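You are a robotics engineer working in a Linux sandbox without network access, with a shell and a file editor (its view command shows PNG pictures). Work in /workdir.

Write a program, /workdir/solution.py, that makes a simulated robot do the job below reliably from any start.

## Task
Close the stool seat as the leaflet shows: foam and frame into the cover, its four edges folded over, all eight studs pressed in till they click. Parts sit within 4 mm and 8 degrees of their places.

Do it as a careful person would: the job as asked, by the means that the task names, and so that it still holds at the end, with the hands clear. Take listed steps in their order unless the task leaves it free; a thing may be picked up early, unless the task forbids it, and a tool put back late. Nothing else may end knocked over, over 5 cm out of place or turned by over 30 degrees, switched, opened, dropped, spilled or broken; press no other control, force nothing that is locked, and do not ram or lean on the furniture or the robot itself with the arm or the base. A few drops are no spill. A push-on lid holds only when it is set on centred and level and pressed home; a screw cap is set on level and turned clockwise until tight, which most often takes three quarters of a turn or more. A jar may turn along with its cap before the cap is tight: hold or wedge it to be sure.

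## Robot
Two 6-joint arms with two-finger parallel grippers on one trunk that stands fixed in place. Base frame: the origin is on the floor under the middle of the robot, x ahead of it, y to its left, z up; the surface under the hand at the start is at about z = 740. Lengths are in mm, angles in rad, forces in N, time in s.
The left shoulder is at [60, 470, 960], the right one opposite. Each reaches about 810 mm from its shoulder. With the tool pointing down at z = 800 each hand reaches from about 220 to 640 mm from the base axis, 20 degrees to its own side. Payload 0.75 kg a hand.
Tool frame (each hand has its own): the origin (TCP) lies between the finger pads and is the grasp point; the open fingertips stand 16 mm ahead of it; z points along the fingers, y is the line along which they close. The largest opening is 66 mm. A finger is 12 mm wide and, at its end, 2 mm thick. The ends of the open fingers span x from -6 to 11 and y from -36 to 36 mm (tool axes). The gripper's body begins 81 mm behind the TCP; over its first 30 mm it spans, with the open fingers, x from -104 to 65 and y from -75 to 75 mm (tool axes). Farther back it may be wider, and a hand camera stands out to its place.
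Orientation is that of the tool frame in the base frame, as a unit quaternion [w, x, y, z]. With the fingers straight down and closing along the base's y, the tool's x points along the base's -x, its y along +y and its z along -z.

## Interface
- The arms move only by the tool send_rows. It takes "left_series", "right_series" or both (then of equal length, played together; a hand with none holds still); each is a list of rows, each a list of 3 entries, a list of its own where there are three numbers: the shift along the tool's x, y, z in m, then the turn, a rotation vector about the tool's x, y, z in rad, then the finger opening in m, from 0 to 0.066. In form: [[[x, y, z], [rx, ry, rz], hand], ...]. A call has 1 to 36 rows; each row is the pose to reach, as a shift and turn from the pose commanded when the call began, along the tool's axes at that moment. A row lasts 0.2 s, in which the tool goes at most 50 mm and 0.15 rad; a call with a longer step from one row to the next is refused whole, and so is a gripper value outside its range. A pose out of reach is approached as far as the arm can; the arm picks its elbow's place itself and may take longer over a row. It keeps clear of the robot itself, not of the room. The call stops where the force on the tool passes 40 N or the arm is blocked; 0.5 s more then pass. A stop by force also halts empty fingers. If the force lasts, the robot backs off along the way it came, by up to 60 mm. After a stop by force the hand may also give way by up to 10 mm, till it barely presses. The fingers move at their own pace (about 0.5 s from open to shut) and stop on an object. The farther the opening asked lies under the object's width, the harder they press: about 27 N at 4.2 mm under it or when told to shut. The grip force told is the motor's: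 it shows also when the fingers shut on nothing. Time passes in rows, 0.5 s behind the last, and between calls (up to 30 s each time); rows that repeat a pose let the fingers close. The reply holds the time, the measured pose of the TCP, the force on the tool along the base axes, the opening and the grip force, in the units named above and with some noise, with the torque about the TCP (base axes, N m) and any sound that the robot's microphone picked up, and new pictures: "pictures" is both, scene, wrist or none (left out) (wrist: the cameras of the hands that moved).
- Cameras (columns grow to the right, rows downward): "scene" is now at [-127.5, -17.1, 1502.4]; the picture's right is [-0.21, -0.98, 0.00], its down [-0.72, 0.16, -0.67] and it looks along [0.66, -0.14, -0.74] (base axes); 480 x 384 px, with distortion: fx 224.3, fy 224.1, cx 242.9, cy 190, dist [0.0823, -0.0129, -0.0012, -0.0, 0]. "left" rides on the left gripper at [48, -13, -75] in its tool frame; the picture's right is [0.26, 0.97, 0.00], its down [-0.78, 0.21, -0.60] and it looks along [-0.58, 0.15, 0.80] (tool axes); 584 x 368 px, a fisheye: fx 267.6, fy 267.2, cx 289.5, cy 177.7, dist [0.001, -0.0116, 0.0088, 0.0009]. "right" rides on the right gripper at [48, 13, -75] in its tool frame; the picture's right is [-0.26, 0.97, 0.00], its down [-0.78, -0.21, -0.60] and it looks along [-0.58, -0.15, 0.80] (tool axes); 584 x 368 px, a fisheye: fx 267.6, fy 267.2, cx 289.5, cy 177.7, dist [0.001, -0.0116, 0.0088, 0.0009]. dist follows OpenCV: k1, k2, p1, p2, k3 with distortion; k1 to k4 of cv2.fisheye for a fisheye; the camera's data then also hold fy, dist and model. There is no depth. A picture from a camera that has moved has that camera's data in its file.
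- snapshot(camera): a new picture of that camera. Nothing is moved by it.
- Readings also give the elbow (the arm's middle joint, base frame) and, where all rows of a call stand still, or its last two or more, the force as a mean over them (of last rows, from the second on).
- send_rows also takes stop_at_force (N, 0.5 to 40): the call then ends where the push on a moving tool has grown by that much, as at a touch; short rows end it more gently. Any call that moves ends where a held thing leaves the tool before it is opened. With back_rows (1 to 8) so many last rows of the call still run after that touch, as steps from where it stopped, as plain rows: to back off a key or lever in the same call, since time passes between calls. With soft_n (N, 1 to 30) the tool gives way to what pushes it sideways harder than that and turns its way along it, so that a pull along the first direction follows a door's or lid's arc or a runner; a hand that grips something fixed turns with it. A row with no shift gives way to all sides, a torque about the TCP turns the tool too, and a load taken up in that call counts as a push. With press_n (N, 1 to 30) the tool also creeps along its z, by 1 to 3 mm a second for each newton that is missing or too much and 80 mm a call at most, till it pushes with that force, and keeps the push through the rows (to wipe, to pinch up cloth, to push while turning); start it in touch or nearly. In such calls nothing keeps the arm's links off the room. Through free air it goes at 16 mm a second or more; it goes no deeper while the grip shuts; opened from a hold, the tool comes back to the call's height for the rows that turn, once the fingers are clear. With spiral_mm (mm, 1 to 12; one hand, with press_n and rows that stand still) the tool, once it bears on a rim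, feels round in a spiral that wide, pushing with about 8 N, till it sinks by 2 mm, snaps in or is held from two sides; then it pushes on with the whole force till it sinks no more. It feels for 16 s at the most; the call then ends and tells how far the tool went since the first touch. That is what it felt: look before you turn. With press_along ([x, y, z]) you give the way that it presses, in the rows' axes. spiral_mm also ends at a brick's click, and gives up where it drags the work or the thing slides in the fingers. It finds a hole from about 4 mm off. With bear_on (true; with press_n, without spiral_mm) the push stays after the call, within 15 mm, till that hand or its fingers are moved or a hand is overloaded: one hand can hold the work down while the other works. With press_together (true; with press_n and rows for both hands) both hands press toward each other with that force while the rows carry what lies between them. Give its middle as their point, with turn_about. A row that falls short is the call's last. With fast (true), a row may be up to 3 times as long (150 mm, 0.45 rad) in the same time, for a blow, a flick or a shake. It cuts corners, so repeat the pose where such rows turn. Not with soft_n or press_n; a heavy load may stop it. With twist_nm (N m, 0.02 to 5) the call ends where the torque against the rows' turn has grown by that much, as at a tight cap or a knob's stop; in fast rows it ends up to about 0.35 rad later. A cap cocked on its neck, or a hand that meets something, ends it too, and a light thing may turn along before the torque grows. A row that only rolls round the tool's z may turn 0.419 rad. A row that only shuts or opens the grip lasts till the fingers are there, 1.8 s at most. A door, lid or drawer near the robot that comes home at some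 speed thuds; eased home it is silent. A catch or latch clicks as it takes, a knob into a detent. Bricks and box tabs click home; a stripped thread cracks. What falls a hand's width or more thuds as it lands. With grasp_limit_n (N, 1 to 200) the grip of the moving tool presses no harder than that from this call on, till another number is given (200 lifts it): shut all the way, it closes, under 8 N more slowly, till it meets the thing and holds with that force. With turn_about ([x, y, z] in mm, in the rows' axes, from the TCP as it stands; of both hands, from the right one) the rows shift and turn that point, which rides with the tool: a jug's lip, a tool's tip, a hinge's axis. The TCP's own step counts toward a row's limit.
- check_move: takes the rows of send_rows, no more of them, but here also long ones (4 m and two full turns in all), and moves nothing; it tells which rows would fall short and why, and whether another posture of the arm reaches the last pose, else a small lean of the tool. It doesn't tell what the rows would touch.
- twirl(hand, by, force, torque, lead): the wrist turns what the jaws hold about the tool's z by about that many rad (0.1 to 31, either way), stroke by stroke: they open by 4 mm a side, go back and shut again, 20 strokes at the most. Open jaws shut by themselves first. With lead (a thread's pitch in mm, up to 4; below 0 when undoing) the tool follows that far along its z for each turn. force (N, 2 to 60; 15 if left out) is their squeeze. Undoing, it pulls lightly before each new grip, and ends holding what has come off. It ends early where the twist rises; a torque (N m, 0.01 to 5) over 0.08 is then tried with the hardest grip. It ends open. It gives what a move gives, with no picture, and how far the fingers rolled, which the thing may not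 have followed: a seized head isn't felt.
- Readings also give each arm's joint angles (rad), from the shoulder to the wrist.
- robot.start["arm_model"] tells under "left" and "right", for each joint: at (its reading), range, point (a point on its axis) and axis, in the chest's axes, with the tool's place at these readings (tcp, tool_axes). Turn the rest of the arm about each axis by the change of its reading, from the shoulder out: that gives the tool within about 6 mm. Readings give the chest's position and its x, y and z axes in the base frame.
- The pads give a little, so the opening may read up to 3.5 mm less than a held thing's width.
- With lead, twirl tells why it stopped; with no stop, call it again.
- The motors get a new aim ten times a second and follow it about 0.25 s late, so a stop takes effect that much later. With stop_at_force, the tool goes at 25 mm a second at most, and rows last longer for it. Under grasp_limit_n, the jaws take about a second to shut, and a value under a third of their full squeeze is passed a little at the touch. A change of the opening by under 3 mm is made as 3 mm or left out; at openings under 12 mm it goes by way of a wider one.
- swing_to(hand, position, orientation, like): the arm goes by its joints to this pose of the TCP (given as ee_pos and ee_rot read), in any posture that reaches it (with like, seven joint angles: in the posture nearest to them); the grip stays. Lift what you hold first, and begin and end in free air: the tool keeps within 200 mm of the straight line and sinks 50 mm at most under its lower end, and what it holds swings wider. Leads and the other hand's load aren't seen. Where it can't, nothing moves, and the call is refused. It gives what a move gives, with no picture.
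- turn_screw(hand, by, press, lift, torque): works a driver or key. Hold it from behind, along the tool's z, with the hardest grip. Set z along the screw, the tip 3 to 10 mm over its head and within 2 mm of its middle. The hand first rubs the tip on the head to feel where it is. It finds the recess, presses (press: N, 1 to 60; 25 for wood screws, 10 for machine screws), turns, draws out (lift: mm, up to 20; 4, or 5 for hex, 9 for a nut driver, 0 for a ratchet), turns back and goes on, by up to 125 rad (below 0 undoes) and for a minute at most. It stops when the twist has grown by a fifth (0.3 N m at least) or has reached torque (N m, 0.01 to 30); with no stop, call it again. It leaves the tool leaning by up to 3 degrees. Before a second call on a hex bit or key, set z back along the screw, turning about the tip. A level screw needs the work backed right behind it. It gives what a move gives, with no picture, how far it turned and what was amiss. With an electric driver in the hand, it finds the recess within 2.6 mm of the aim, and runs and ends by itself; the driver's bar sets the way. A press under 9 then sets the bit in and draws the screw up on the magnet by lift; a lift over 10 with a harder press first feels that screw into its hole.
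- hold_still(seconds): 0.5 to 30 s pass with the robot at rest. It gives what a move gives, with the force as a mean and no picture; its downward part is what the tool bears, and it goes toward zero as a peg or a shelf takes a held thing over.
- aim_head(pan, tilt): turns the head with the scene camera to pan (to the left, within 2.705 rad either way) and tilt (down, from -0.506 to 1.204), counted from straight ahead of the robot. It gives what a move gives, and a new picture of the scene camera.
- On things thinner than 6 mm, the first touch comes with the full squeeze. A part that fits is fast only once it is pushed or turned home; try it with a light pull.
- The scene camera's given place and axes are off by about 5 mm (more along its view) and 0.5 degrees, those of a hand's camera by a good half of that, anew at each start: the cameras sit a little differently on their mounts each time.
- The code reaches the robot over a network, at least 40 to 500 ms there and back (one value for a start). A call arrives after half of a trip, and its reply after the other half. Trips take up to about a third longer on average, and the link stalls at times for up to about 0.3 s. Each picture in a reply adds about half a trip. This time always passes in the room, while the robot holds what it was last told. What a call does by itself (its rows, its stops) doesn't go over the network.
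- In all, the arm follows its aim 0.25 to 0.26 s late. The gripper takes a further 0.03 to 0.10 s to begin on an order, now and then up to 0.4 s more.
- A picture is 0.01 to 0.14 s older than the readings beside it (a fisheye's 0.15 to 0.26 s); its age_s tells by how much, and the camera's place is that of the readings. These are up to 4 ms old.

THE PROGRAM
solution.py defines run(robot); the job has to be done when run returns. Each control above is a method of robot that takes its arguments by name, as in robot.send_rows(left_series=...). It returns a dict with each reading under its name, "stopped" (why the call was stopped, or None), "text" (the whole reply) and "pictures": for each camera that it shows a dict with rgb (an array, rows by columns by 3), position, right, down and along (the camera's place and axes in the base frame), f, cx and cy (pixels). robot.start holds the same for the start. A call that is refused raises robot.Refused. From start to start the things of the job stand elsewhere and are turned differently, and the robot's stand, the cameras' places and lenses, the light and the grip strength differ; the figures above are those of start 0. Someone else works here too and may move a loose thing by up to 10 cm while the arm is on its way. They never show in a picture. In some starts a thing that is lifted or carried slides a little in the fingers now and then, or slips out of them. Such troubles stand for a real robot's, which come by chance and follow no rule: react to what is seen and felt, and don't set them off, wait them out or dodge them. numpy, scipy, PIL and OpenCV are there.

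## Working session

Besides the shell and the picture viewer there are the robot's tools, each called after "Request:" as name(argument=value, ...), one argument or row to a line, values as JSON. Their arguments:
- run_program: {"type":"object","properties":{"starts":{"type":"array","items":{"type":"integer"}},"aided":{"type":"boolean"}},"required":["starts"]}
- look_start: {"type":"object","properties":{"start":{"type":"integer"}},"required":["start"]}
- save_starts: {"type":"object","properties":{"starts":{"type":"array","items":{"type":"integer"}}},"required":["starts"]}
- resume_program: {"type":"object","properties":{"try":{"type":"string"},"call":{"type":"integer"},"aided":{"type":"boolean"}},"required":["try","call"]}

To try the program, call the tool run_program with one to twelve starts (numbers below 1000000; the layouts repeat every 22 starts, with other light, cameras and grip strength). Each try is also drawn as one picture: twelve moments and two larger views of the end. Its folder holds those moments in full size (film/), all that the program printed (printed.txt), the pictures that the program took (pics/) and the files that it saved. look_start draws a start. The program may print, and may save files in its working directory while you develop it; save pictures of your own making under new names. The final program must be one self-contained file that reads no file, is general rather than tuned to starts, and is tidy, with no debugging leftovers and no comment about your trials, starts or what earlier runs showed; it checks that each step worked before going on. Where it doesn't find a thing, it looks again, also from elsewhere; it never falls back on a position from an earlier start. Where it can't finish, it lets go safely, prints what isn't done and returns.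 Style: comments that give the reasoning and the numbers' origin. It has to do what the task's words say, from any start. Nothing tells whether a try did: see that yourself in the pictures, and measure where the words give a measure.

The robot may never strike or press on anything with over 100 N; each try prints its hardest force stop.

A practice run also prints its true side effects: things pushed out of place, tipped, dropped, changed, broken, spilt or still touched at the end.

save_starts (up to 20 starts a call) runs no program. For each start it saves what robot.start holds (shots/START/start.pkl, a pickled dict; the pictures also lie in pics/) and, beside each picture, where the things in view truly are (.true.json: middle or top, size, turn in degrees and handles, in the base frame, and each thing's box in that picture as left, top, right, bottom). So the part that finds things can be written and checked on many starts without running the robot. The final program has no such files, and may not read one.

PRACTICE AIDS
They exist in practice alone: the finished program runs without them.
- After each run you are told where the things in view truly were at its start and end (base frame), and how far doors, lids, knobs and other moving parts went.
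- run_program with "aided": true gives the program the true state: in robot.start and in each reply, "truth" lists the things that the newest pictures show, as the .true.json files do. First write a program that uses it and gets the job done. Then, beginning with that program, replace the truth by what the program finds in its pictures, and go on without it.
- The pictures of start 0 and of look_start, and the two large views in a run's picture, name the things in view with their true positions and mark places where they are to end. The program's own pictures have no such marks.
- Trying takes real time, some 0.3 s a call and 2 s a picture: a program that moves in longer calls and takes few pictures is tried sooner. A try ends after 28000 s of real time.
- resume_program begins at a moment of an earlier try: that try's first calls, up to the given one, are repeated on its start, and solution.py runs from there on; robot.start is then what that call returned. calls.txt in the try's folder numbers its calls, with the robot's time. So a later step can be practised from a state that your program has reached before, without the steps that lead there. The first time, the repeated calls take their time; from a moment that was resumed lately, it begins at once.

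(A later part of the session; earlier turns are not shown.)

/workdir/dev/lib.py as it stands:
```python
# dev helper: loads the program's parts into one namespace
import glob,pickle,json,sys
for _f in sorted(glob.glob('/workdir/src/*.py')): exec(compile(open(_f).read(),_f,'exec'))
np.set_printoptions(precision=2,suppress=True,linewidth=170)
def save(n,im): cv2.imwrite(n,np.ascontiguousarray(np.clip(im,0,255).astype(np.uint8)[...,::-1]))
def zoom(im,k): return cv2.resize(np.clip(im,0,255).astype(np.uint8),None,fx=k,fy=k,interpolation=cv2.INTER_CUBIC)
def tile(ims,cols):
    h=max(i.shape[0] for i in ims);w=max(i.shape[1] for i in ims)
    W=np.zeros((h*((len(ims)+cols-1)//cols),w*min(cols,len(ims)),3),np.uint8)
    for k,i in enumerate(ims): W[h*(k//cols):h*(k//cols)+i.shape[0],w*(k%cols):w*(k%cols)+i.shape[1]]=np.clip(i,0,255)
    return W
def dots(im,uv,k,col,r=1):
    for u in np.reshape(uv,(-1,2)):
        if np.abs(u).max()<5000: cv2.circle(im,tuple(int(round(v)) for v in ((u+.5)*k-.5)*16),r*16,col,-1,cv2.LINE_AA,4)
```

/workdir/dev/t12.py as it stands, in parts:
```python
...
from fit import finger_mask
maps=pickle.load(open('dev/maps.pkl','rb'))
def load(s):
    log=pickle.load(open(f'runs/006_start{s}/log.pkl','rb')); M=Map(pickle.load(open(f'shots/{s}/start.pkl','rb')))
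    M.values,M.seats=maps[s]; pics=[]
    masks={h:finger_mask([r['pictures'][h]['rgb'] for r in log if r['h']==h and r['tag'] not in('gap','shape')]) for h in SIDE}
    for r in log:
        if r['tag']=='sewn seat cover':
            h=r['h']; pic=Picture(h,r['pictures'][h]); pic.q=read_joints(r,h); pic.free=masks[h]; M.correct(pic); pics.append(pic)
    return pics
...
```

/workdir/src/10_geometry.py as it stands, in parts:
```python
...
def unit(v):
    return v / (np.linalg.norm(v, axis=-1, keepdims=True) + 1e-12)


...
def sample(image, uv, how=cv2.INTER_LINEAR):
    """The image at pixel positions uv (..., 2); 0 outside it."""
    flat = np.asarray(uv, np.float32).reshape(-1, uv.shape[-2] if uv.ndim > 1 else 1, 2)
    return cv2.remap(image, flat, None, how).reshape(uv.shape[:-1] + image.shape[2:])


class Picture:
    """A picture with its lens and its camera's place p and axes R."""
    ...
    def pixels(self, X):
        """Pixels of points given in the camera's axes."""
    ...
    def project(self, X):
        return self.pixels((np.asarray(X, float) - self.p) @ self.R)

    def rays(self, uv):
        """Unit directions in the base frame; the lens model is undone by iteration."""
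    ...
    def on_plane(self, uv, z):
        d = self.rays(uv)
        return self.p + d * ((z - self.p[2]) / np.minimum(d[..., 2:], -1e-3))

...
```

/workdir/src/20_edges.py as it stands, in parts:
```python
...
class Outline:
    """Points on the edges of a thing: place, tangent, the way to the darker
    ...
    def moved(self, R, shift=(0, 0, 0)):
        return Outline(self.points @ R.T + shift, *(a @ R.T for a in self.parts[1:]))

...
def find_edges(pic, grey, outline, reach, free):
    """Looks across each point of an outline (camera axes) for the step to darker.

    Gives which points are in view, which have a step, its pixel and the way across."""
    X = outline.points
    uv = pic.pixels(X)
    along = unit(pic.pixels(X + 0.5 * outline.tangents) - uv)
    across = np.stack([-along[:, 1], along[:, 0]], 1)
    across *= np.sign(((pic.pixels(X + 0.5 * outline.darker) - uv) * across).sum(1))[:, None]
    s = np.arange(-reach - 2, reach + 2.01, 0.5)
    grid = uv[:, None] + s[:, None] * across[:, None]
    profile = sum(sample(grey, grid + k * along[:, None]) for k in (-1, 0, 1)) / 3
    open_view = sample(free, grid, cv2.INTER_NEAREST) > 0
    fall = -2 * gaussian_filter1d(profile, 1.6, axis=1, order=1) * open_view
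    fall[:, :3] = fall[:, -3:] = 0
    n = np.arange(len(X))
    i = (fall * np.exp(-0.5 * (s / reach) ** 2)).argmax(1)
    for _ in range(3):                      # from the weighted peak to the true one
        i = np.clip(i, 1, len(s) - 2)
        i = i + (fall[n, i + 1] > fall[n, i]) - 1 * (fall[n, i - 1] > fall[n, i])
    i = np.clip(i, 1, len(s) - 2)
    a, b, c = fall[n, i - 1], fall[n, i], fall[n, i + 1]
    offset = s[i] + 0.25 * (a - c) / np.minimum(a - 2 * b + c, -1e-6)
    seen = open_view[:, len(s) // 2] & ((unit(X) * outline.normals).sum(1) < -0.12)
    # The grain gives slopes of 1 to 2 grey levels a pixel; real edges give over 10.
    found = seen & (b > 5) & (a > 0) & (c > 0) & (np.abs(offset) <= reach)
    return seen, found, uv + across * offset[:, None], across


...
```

```bash
cd /workdir && cat > dev/t14.py <<'E'
import sys; sys.path.insert(0,'/workdir/dev')
from lib import *
log=pickle.load(open(f'runs/006_start3/log.pkl','rb')); ims=[]
for h in SIDE:
  for r in [r for r in log if r['tag']=='gap' and r['h']==h][:5:2]:
    im=r['pictures'][h]['rgb'][90:250,140:450].astype(float); ims.append(zoom(255*(im/255)**.6,3)); print(h,r[h+'_finger_gap'])
save('view/a.png',tile([ims[i] for i in (0,3,1,4,2,5)],2))
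E
python dev/t14.py
```

```text
right 66.0
right 35.0
right 0.0
left 66.0
left 35.0
left 0.0
```

View /workdir/view/a.png

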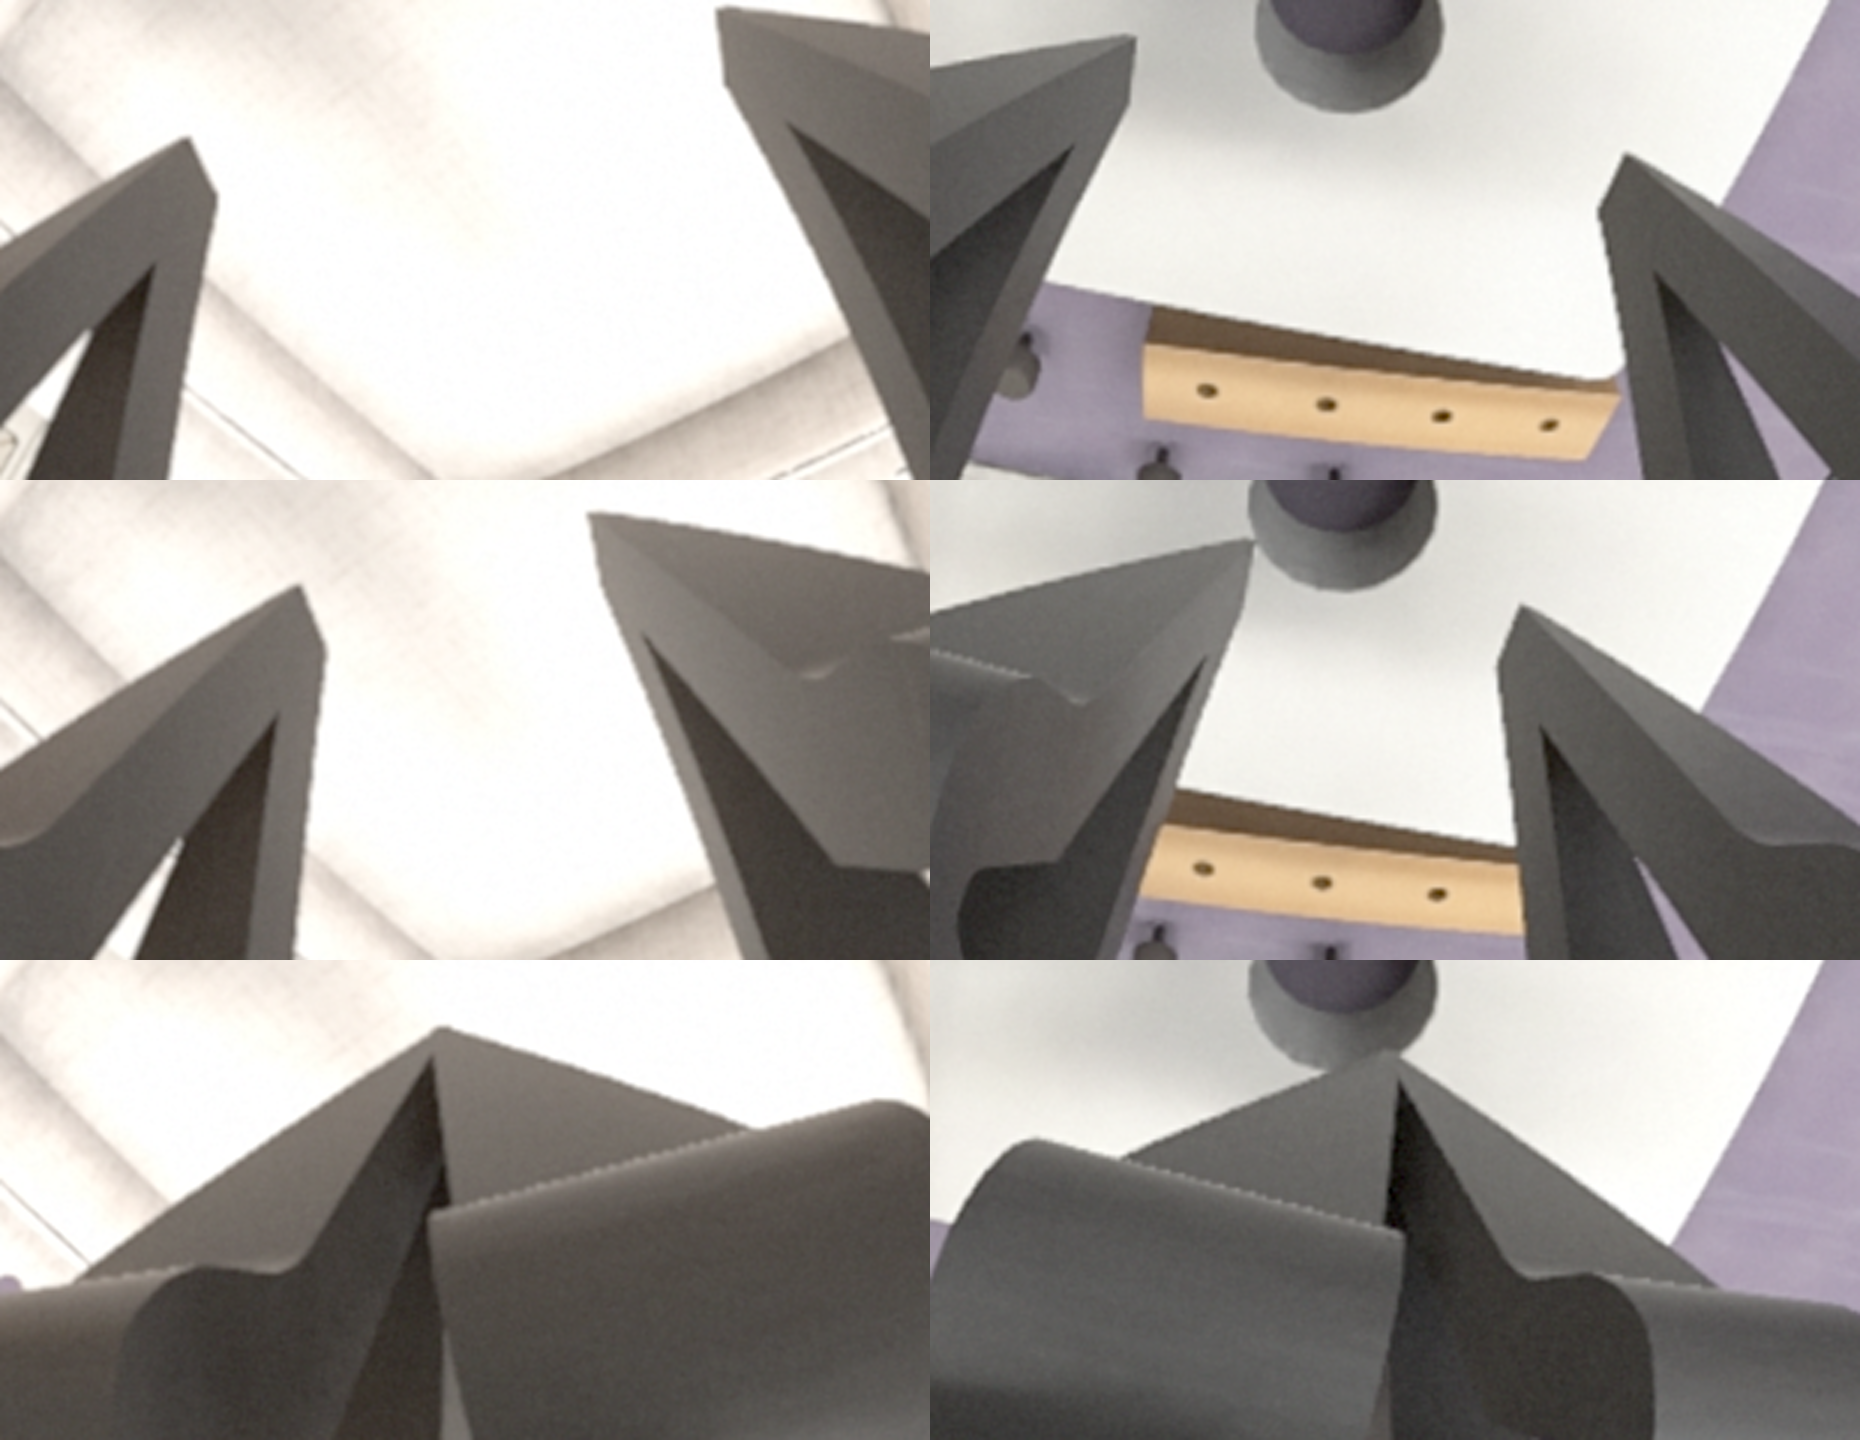

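```bash
cd /workdir && cat > dev/t15.py <<'E'
import sys; sys.path.insert(0,'/workdir/dev')
from lib import *
maps=pickle.load(open('dev/maps.pkl','rb'))
def seg(a,b,dark,n):
    a,b=np.array(a,float),np.array(b,float); s=np.linspace(.15,.85,n)
    return Outline(a+s[:,None]*(b-a),unit(b-a),dark,-UP)
def fingers(P,gap):
    x0,x1,e,t,a,b,a2,b2=P; out=None
    for s in (1,-1):
        g=gap/2
        A=np.array([x0,s*(g+e),16]);B=np.array([x1,s*(g+e),16]);C=np.array([x1,s*(g+t),16])
        o=seg(A,A+30*np.array([-a,s*b,-1]),[0,s,0],12)+seg(A,B,[0,s,-.2],6)+seg(C,C+25*np.array([a2,s*b2,-1]),[-1,0,-.5],12)
        out=o if out is None else out+o
    return out
P=np.array([-5,5,0,1.5,.36,.1,.36,.42])
views=[]
for s in (3,7):
    log=pickle.load(open(f'runs/006_start{s}/log.pkl','rb')); M=Map(pickle.load(open(f'shots/{s}/start.pkl','rb'))); M.values,M.seats=maps[s]
    for h in SIDE:
        for r in [r for r in log if r['tag']=='gap' and r['h']==h][:3]:
            views.append(((s,h),Picture(h,r['pictures'][h]),r[h+'_finger_gap'],M.seat(h),True))
for s in range(20):
    if s in (3,7): continue
    st=pickle.load(open(f'shots/{s}/start.pkl','rb')); M=Map(st)
    for h in SIDE: views.append(((s,h),Picture(h,st['pictures'][h]),st[h+'_finger_gap'],M.seat(h),False))
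def at(P,gap,seat,x):
    R=(rot(x[3:6]*.3*DEG)@seat[1]).T; return fingers(P,gap).moved(R,-R@(seat[0]+x[:3]*3))
for it in range(2):
  fits=[]; ims=[]
  for key,pic,gap,seat,cal in views:
    best=None
    for d in ([0,0,0],[1,0,0],[-1,0,0],[0,1,0],[0,-1,0]):
        f=Fit(pic,lambda x: at(P,gap,seat,x+np.r_[d,0,0,0]),6,(14,10,6,4,2,2)); f.x=f.x+np.r_[d,0,0,0]
        if best is None or f.count>best.count: best=f
    f=best; fits.append(f)
    if it: print(key,f.count,f.x*[3,3,3,.3,.3,.3])
    im=zoom(pic.rgb,2); dots(im,pic.pixels(f.outline.points),2,(255,0,0)); ims.append(im[160:520,300:900])
  use=[(v,f) for v,f in zip(views,fits) if f.count>(40 if it==0 else 50)]; keys=sorted({v[0] for v,f in use})
  def res(z):
    out=[]
    for (key,pic,gap,seat,cal),f in use:
        x=z[9+6*keys.index(key):][:6]
        out.append((((pic.pixels(at(z[:8],gap,seat,x).points)-f.uv)*f.across).sum(1)+z[8])[f.good]/.3)
    for k in keys: out.append(z[9+6*keys.index(k):][:6]*([4,4,1.5,2,2,2] if k[0] in (3,7) else 1))
    return np.concatenate(out)
  z=np.concatenate([P,[.1]]+[[f.x for v,f in use if v[0]==k][0] for k in keys]); r=least_squares(res,z,loss='soft_l1',max_nfev=8); P=r.x[:8]
  np.set_printoptions(precision=3); print(len(use),r.x[:9],np.sqrt(np.diag(np.linalg.inv(r.jac.T@r.jac)))[:9],r.fun.std()); np.set_printoptions(precision=2)
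save('view/a.png',tile(ims[:12:2]+ims[12:18],3))
E
python dev/t15.py
```

```text
16 [-4.998  4.997  0.012  1.5    0.351  0.112  0.346  0.418  0.106] [1.165 1.374 0.764 1.927 0.011 0.007 0.029 0.23  1.714] 1.497252571042185
(3, 'right') 42 [-2.06  0.28 -0.38  0.13 -0.24 -0.07]
(3, 'right') 41 [-1.73  0.11 -0.52  0.08 -0.25 -0.19]
(3, 'right') 42 [-1.47  0.28 -0.9   0.18 -0.27 -0.24]
(3, 'left') 42 [-2.27 -0.42  0.16 -0.12 -0.33  0.09]
(3, 'left') 44 [-2.05 -0.43 -0.11 -0.16 -0.29  0.18]
(3, 'left') 42 [-1.68 -0.5  -0.49 -0.2  -0.31  0.24]
(7, 'right') 42 [-1.3   0.14 -0.58  0.08 -0.35  0.06]
(7, 'right') 44 [-1.21 -0.05 -0.67  0.02 -0.29 -0.07]
(7, 'right') 42 [-0.69  0.24 -1.1   0.14 -0.36 -0.05]
(7, 'left') 35 [-0.9  -0.29  0.7  -0.38 -0.32  0.69]
(7, 'left') 39 [-1.56 -0.83 -0.31 -0.21 -0.23  0.14]
(7, 'left') 42 [-1.17 -0.79 -0.47 -0.21 -0.29  0.23]
(0, 'right') 41 [ 0.86  1.46 -3.06  0.24 -0.22 -0.2 ]
(0, 'left') 43 [ 0.59  0.61  1.08  0.07 -0.33 -0.03]
(1, 'right') 40 [-0.68  0.31 -2.79  0.15 -0.36  0.05]
(1, 'left') 42 [-4.14  2.68  1.83 -0.09 -0.27 -0.02]
(2, 'right') 37 [-0.61  0.96 -6.91 -0.03 -0.37  0.11]
(2, 'left') 43 [-4.56  5.86  3.21 -0.06 -0.43 -0.05]
(4, 'right') 43 [-2.84 -0.6  -5.57  0.07 -0.35  0.02]
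(4, 'left') 40 [-7.88  0.15  0.08  0.28 -0.11 -0.04]
(5, 'right') 38 [ 1.01  2.63 -4.54  0.07 -0.34 -0.21]
(5, 'left') 42 [-4.05 -1.51 -1.29 -0.11 -0.33  0.17]
(6, 'right') 42 [ 0.98 -0.08 -3.74  0.26 -0.35 -0.18]
(6, 'left') 42 [-6.39  3.43  7.51 -0.08 -0.32  0.02]
(8, 'right') 40 [ 2.11  1.98 -1.    0.35 -0.15 -0.26]
(8, 'left') 37 [-3.55  0.14 -1.4   0.12 -0.16 -0.07]
(9, 'right') 41 [-1.29 -1.45 -1.07  0.04 -0.33 -0.12]
(9, 'left') 42 [-2.05  3.38  0.74  0.2  -0.31 -0.17]
(10, 'right') 42 [-3.   -1.21  2.44  0.07 -0.27 -0.11]
(10, 'left') 42 [-3.8  -0.51 -5.34 -0.24 -0.32  0.16]
(11, 'right') 33 [-5.69 -2.31  3.78  0.04 -0.13 -0.31]
(11, 'left') 42 [-1.27 -2.68  1.86 -0.24 -0.29  0.27]
(12, 'right') 39 [-0.22  4.45  0.47  0.16 -0.12 -0.22]
(12, 'left') 36 [ 0.53  0.67 -0.43 -0.04 -0.19 -0.17]
(13, 'right') 44 [-1.93  1.62 -1.99  0.11 -0.29 -0.19]
(13, 'left') 42 [-2.6   3.81  1.72 -0.11 -0.28 -0.09]
(14, 'right') 42 [-0.57  0.71 -3.22  0.13 -0.38 -0.07]
(14, 'left') 42 [-3.73  2.35  1.58  0.03 -0.37 -0.08]
(15, 'right') 44 [-1.85 -0.38  0.75  0.02 -0.29 -0.08]
(15, 'left') 43 [-3.47  1.37  0.18  0.02 -0.34  0.06]
(16, 'right') 41 [-4.07  2.03  2.95  0.23 -0.34 -0.21]
(16, 'left') 42 [ 0.67 -1.6  -0.17 -0.1  -0.27  0.11]
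(17, 'right') 42 [-1.39  0.89 -0.19  0.05 -0.36 -0.15]
(17, 'left') 40 [-0.12  3.06 -7.48 -0.02 -0.23  0.06]
(18, 'right') 41 [-5.02  3.5   1.14  0.28 -0.37 -0.27]
(18, 'left') 42 [-1.87  2.41 -1.06 -0.33 -0.31  0.28]
(19, 'right') 38 [-2.44 -1.58  0.64  0.08 -0.23 -0.06]
(19, 'left') 44 [-0.76 -1.87 -1.33 -0.   -0.22  0.12]Traceback (most recent call last):
  File "/workdir/dev/t15.py", line 46, in <module>
    z=np.concatenate([P,[.1]]+[[f.x for v,f in use if v[0]==k][0] for k in keys]); r=least_squares(res,z,loss='soft_l1',max_nfev=8); P=r.x[:8]
                                                                                     ~~~~~~~~~~~~~^^^^^^^^^^^^^^^^^^^^^^^^^^^^^^^^^
    return func(*args, **kwargs)
    vector_fun = VectorFunction(
        fun_wrapped,
    ...<6 lines>...
        workers=workers
    )
    self._update_fun()
    ~~~~~~~~~~~~~~~~^^
    self.f = self.fun_wrapped(xp_copy(self.x))
             ~~~~~~~~~~~~~~~~^^^^^^^^^^^^^^^^^
    return np.atleast_1d(self.fun(x))
                         ~~~~~~~~^^^
    return self.f(x, *self.args, **self.kwargs)
           ~~~~~~^^^^^^^^^^^^^^^^^^^^^^^^^^^^^^
  File "/workdir/dev/t15.py", line 45, in res
    return np.concatenate(out)
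           ~~~~~~~~~~~~~~^^^^^
ValueError: need at least one array to concatenate
```

View /workdir/view/a.png

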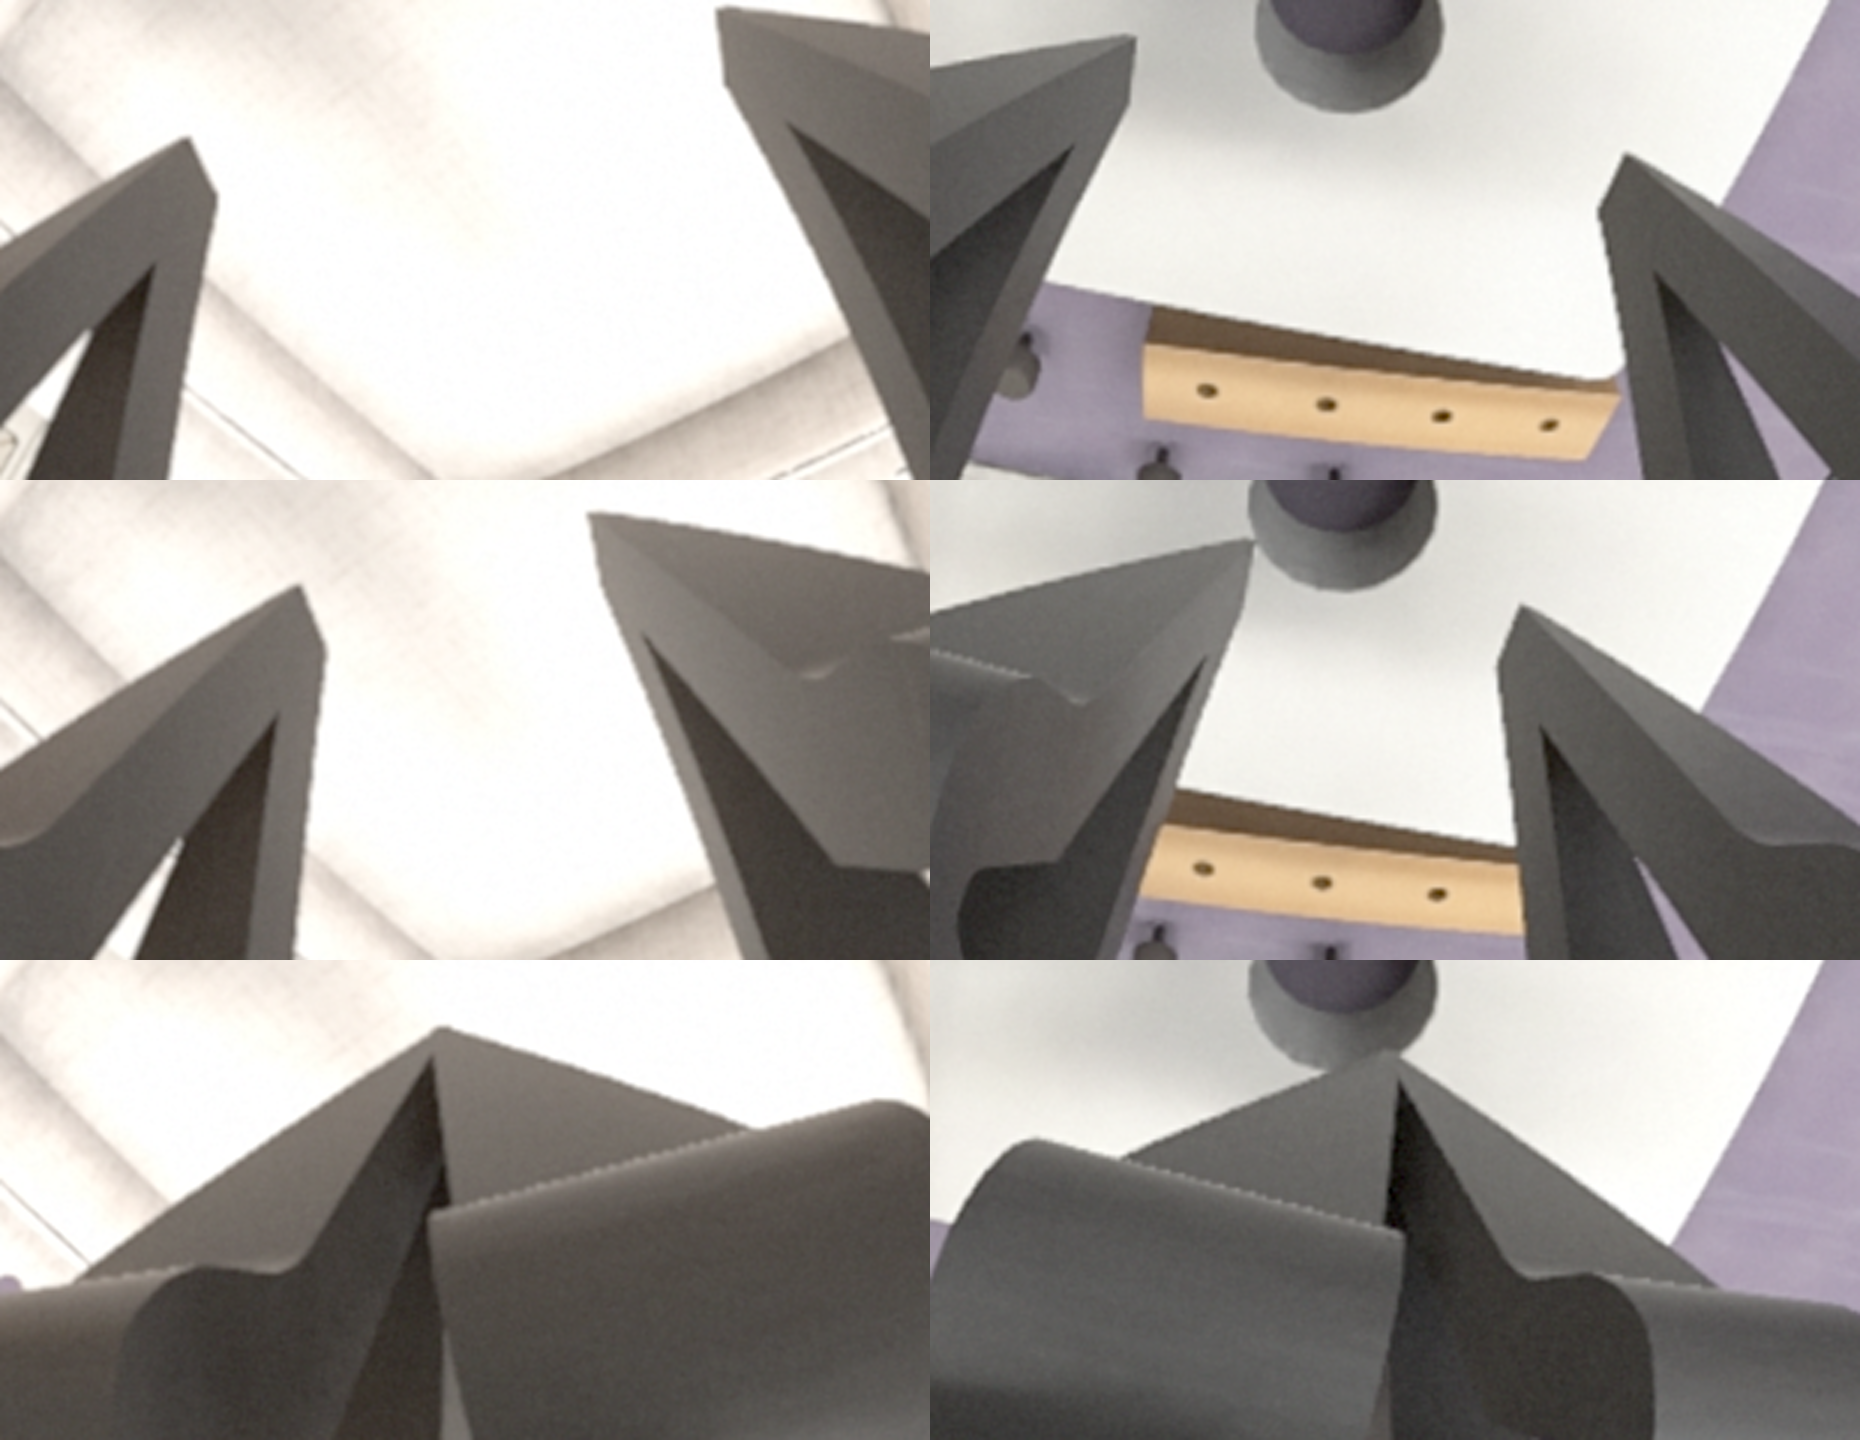

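```bash
cd /workdir && python - <<'E'
s=open('dev/t15.py').read()
s=s.replace("f=best; fits.append(f)","f=best; fits.append(f)\n    if it==0: _,f.good,f.uv,f.across=find_edges(pic,pic.rgb[...,0],f.outline,10,pic.free)")
s=s.replace("if f.count>(40 if it==0 else 50)]","if (v[4] if it==0 else f.count>50)]").replace("max_nfev=8","max_nfev=15,x_scale='jac'").replace("range(2)","range(3)").replace("if it: print","if it==2 and (cal or f.count<55): print")
open('dev/t15.py','w').write(s)
E
python dev/t15.py
```

```text
12 [-4.635  5.125  0.061  4.24   0.342  0.094  0.218  0.348  0.322] [1.282 1.293 0.214 0.578 0.008 0.003 0.006 0.032 0.564] 7.627338818588541
45 [-1.093  8.472  0.056  2.484  0.358  0.098  0.21   0.409 -0.177] [0.435 0.45  0.132 0.169 0.004 0.002 0.004 0.01  0.342] 0.4689806008671834
(3, 'right') 60 [ 0.66 -0.01 -0.15 -0.01  0.03 -0.09]
(3, 'right') 60 [ 0.67 -0.09 -0.33 -0.05  0.07 -0.12]
(3, 'right') 60 [ 0.76  0.22 -0.61  0.07  0.04 -0.01]
(3, 'left') 60 [ 0.2  -0.27  0.5  -0.04 -0.02  0.02]
(3, 'left') 60 [ 0.29 -0.37  0.25 -0.07 -0.03 -0.02]
(3, 'left') 60 [ 0.26 -0.49 -0.03 -0.12  0.05 -0.04]
(7, 'right') 60 [ 1.02  0.17 -0.52  0.01  0.04  0.27]
(7, 'right') 60 [ 0.96  0.06 -0.62 -0.06  0.11  0.25]
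(7, 'right') 60 [ 1.05 -0.03 -1.18 -0.13  0.19  0.18]
(7, 'left') 47 [-0.64  3.03  5.57 -0.3  -0.09  1.1 ]
(7, 'left') 48 [ 0.9  -0.59 -0.32 -0.06  0.15  0.05]
(7, 'left') 55 [ 0.97 -0.52 -0.39 -0.01  0.12  0.06]
(2, 'right') 53 [ 1.9   0.84 -7.05 -0.   -0.15  0.07]
(4, 'left') 51 [-5.03  0.68  1.45  0.23 -0.07  0.29]
(5, 'right') 54 [ 3.25  2.46 -4.7  -0.15  0.04 -0.01]
(8, 'left') 51 [-0.67  0.25 -1.04  0.13 -0.03 -0.11]
(12, 'left') 51 [ 2.67  0.78 -0.68 -0.11  0.18 -0.15]
46 [-1.724  7.846  0.076  2.317  0.358  0.098  0.208  0.418 -0.224] [0.365 0.384 0.133 0.187 0.004 0.002 0.004 0.011 0.345] 0.4736581664201007
```

```bash
cd /workdir && cat > dev/t16.py <<'E'
import sys; sys.path.insert(0,'/workdir/dev')
from t12 import *
# mount plate and leaflet: look at pictures that show them
pics=load(7)
ims=[]
for i in (10,11,4,1):
    pic=pics[i]; im=zoom(255*(pic.rgb/255)**.6,1.5)
    for x,z,c in ((150,885,(255,0,0)),(150,860,(255,255,0)),(180,740,(0,255,0)),(120,885,(0,255,255))):
        dots(im,pic.project([[x,y,z] for y in range(-500,501,20)]),1.5,c)
    ims.append(im)
save('view/a.png',tile(ims,2))
E
python dev/t16.py && echo ok
```

```text
ok
```

View /workdir/view/a.png

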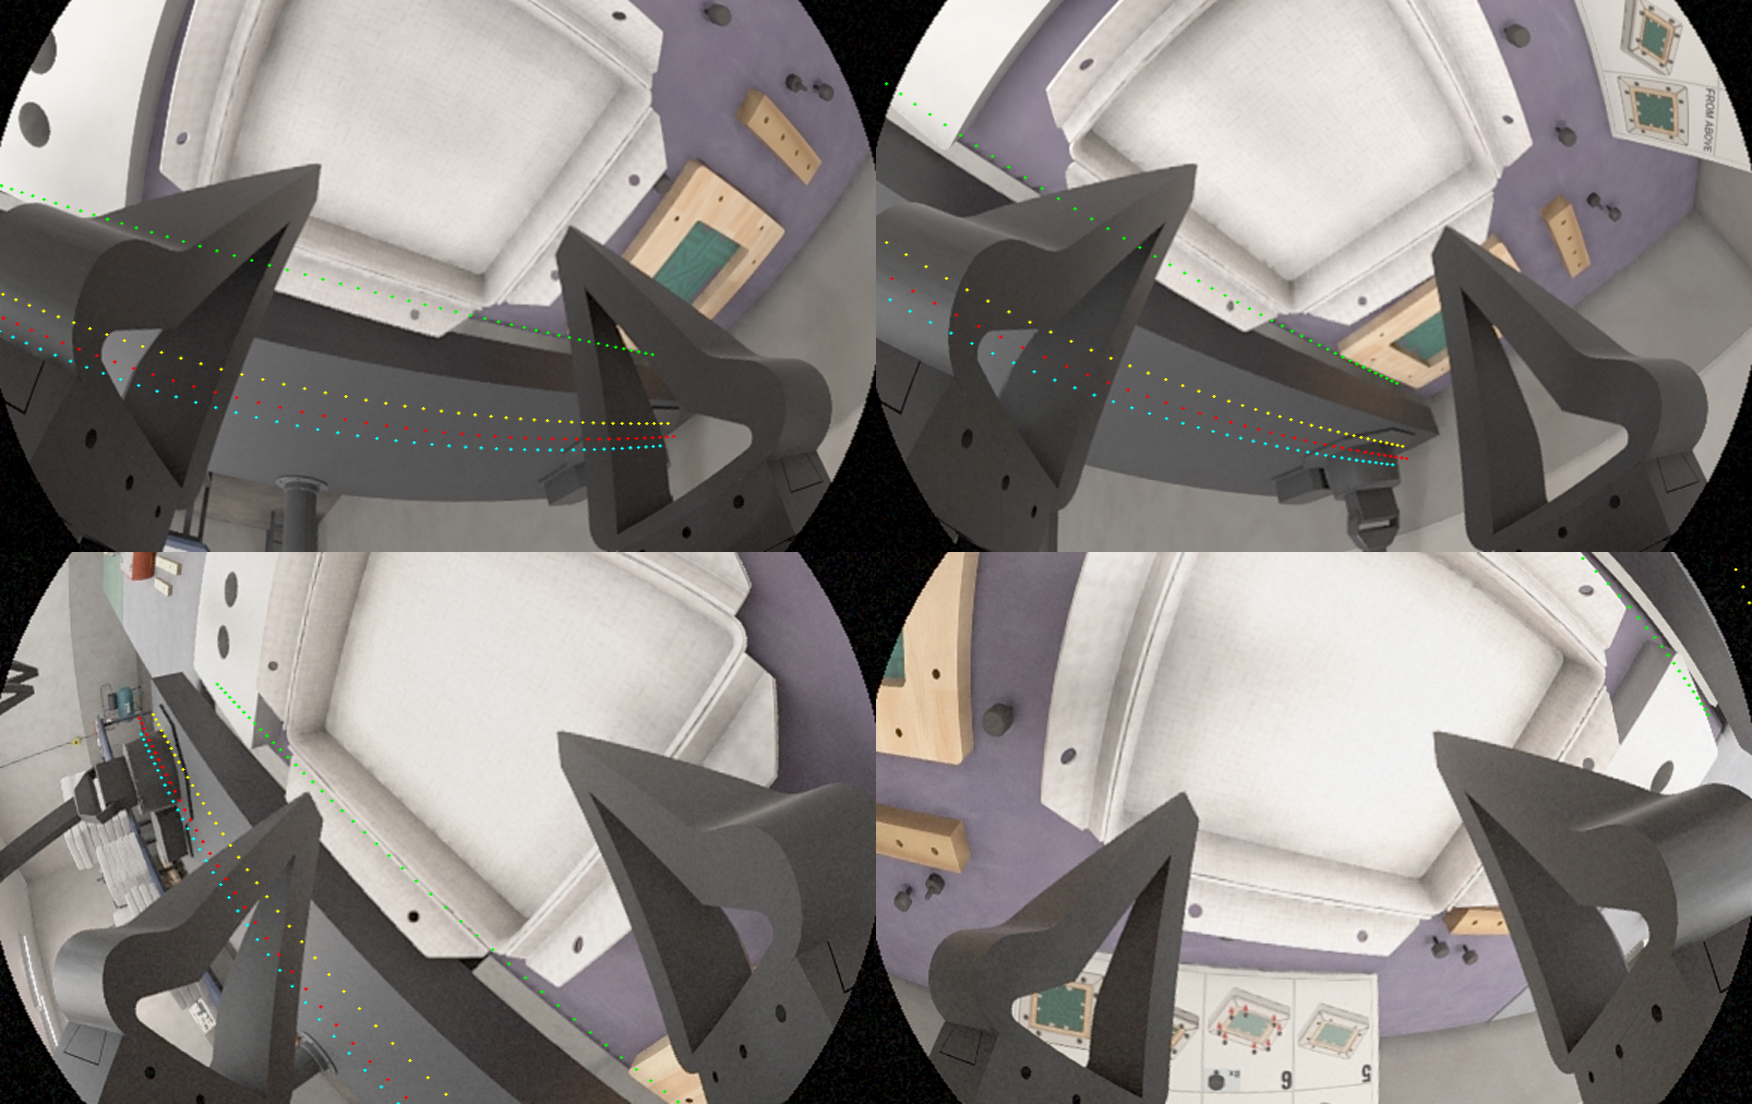

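```bash
cd /workdir && cat > dev/t16.py <<'E'
import sys; sys.path.insert(0,'/workdir/dev')
from t12 import *
pics=load(7)
def tri(obs):
    A=[];b=[]
    for pic,uv in obs:
        d=pic.rays(np.array(uv)); n=unit(np.array([d[2],-d[0]])); A.append(n); b.append(n@pic.p[[0,2]])
    A=np.array(A);b=np.array(b);x=np.linalg.lstsq(A,b,rcond=None)[0]; return x,A@x-b
k=1/1.5
st=pickle.load(open('shots/0/start.pkl','rb')); sc=Picture('scene',st['pictures']['scene'])
print(tri([(pics[10],(260*k,338*k)),(pics[10],(560*k,383*k)),(pics[11],(264*k,333*k)),(pics[11],(424*k,385*k)),(pics[4],(330*k,318*k)),(pics[4],(480*k,468*k)),(sc,(150,281))]))
print(tri([(pics[10],(500*k,335*k)),(pics[10],(560*k,345*k)),(pics[11],(294*k,290*k)),(pics[11],(454*k,357*k)),(pics[4],(520*k,455*k)),(pics[4],(600*k,518*k))]))
print(sc.on_plane(np.array([150.,281]),815))
E
python dev/t16.py; python - <<'E'
import pickle
st=pickle.load(open('/workdir/shots/0/start.pkl','rb')); print(st.keys()); print(st['text'][:1500]); print({k:v for k,v in st['arm_model'].items() if k not in('left','right')})
E
```

```text
(array([175.58, 819.47]), array([-11.39,  -1.15, -16.24,  -3.05,  15.99,  15.05,   4.17]))
(array([192.29, 776.49]), array([ 0.42,  2.96, -8.72,  4.92, -0.79,  1.22]))
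[182.17 198.5  815.  ]
dict_keys(['stopped', 'text', 'time_s', 'left_ee_pos', 'left_ee_rot', 'left_force', 'left_wrist_torque', 'left_finger_gap', 'left_grasp_force', 'left_joint angles', 'left_elbow', 'right_ee_pos', 'right_ee_rot', 'right_force', 'right_wrist_torque', 'right_finger_gap', 'right_grasp_force', 'right_joint angles', 'right_elbow', 'chest position', 'chest axes', 'head pan, tilt', 'pictures', 'arm_model'])
time_s: 0.0
left_ee_pos: [370.7, 653.3, 939.9]
left_ee_rot: [-0.016, 0.0, 1.0, -0.008]
left_force: [-0.9, 0.2, -0.1]
left_wrist_torque: [0.04, -0.01, -0.03]
left_finger_gap: 65.9
left_grasp_force: 0.0
left_joint angles: [-0.531, 0.101, 0.0, 1.854, -0.002, 1.22, -0.531]
left_elbow: [137.0, 515.2, 1251.9]
right_ee_pos: [425.9, -249.2, 998.1]
right_ee_rot: [-0.003, -0.002, 1.0, -0.003]
right_force: [0.5, 0.6, -0.7]
right_wrist_torque: [0.02, 0.04, -0.01]
right_finger_gap: 65.9
right_grasp_force: 0.0
right_joint angles: [0.545, 0.25, 0.0, 1.449, 0.0, 1.454, 0.539]
right_elbow: [173.0, -401.9, 1236.0]
chest position: [-0.0, -0.1, 959.9]
chest axes: [[1.0, 0.0, 0.0], [0.0, 1.0, 0.0], [0.0, 0.0, 1.0]]
head pan, tilt: [-0.211, 0.834]
{}
```

```bash
cd /workdir && cat > dev/t16.py <<'E'
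import sys; sys.path.insert(0,'/workdir/dev')
from t12 import *
from scipy.ndimage import maximum_filter
for s in (7,3):
    pics=load(s)
    xs=np.arange(100,240,1.);zs=np.arange(700,920,1.); ys=np.arange(-450,451,15.)
    X=np.stack(np.meshgrid(xs,zs,ys,indexing='ij'),-1)[...,[0,2,1]]
    S=np.zeros((len(xs),len(zs)));N=S+200
    for pic in pics:
        g=np.log(pic.rgb.mean(2)+10); uv=pic.project(X); ok=(sample(pic.free,uv,cv2.INTER_NEAREST)>0)&(np.linalg.norm(uv-pic.c,axis=-1)<270)
        v=sample(g,uv); gx,gz=np.gradient(v,axis=(0,1)); d=np.hypot((gx*ok).sum(2),(gz*ok).sum(2)); S+=np.minimum(d,.05*ok.sum(2)); N+=ok.sum(2)
    S/=N; pk=np.argwhere((S==maximum_filter(S,7))); pk=sorted(pk,key=lambda p:-S[tuple(p)])[:8]
    print(s,[(xs[i],zs[j],round(S[i,j],3)) for i,j in pk])
E
python dev/t16.py | sed 's/np.float64//g'
```

```text
7 [((183.0), (780.0), (0.031)), ((176.0), (743.0), (0.029)), ((214.0), (817.0), (0.029)), ((171.0), (740.0), (0.029)), ((223.0), (823.0), (0.028)), ((204.0), (806.0), (0.028)), ((178.0), (836.0), (0.028)), ((204.0), (796.0), (0.028))]
3 [((163.0), (724.0), (0.03)), ((174.0), (769.0), (0.028)), ((171.0), (735.0), (0.028)), ((183.0), (781.0), (0.028)), ((176.0), (835.0), (0.027)), ((177.0), (836.0), (0.027)), ((179.0), (745.0), (0.027)), ((189.0), (759.0), (0.026))]
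```

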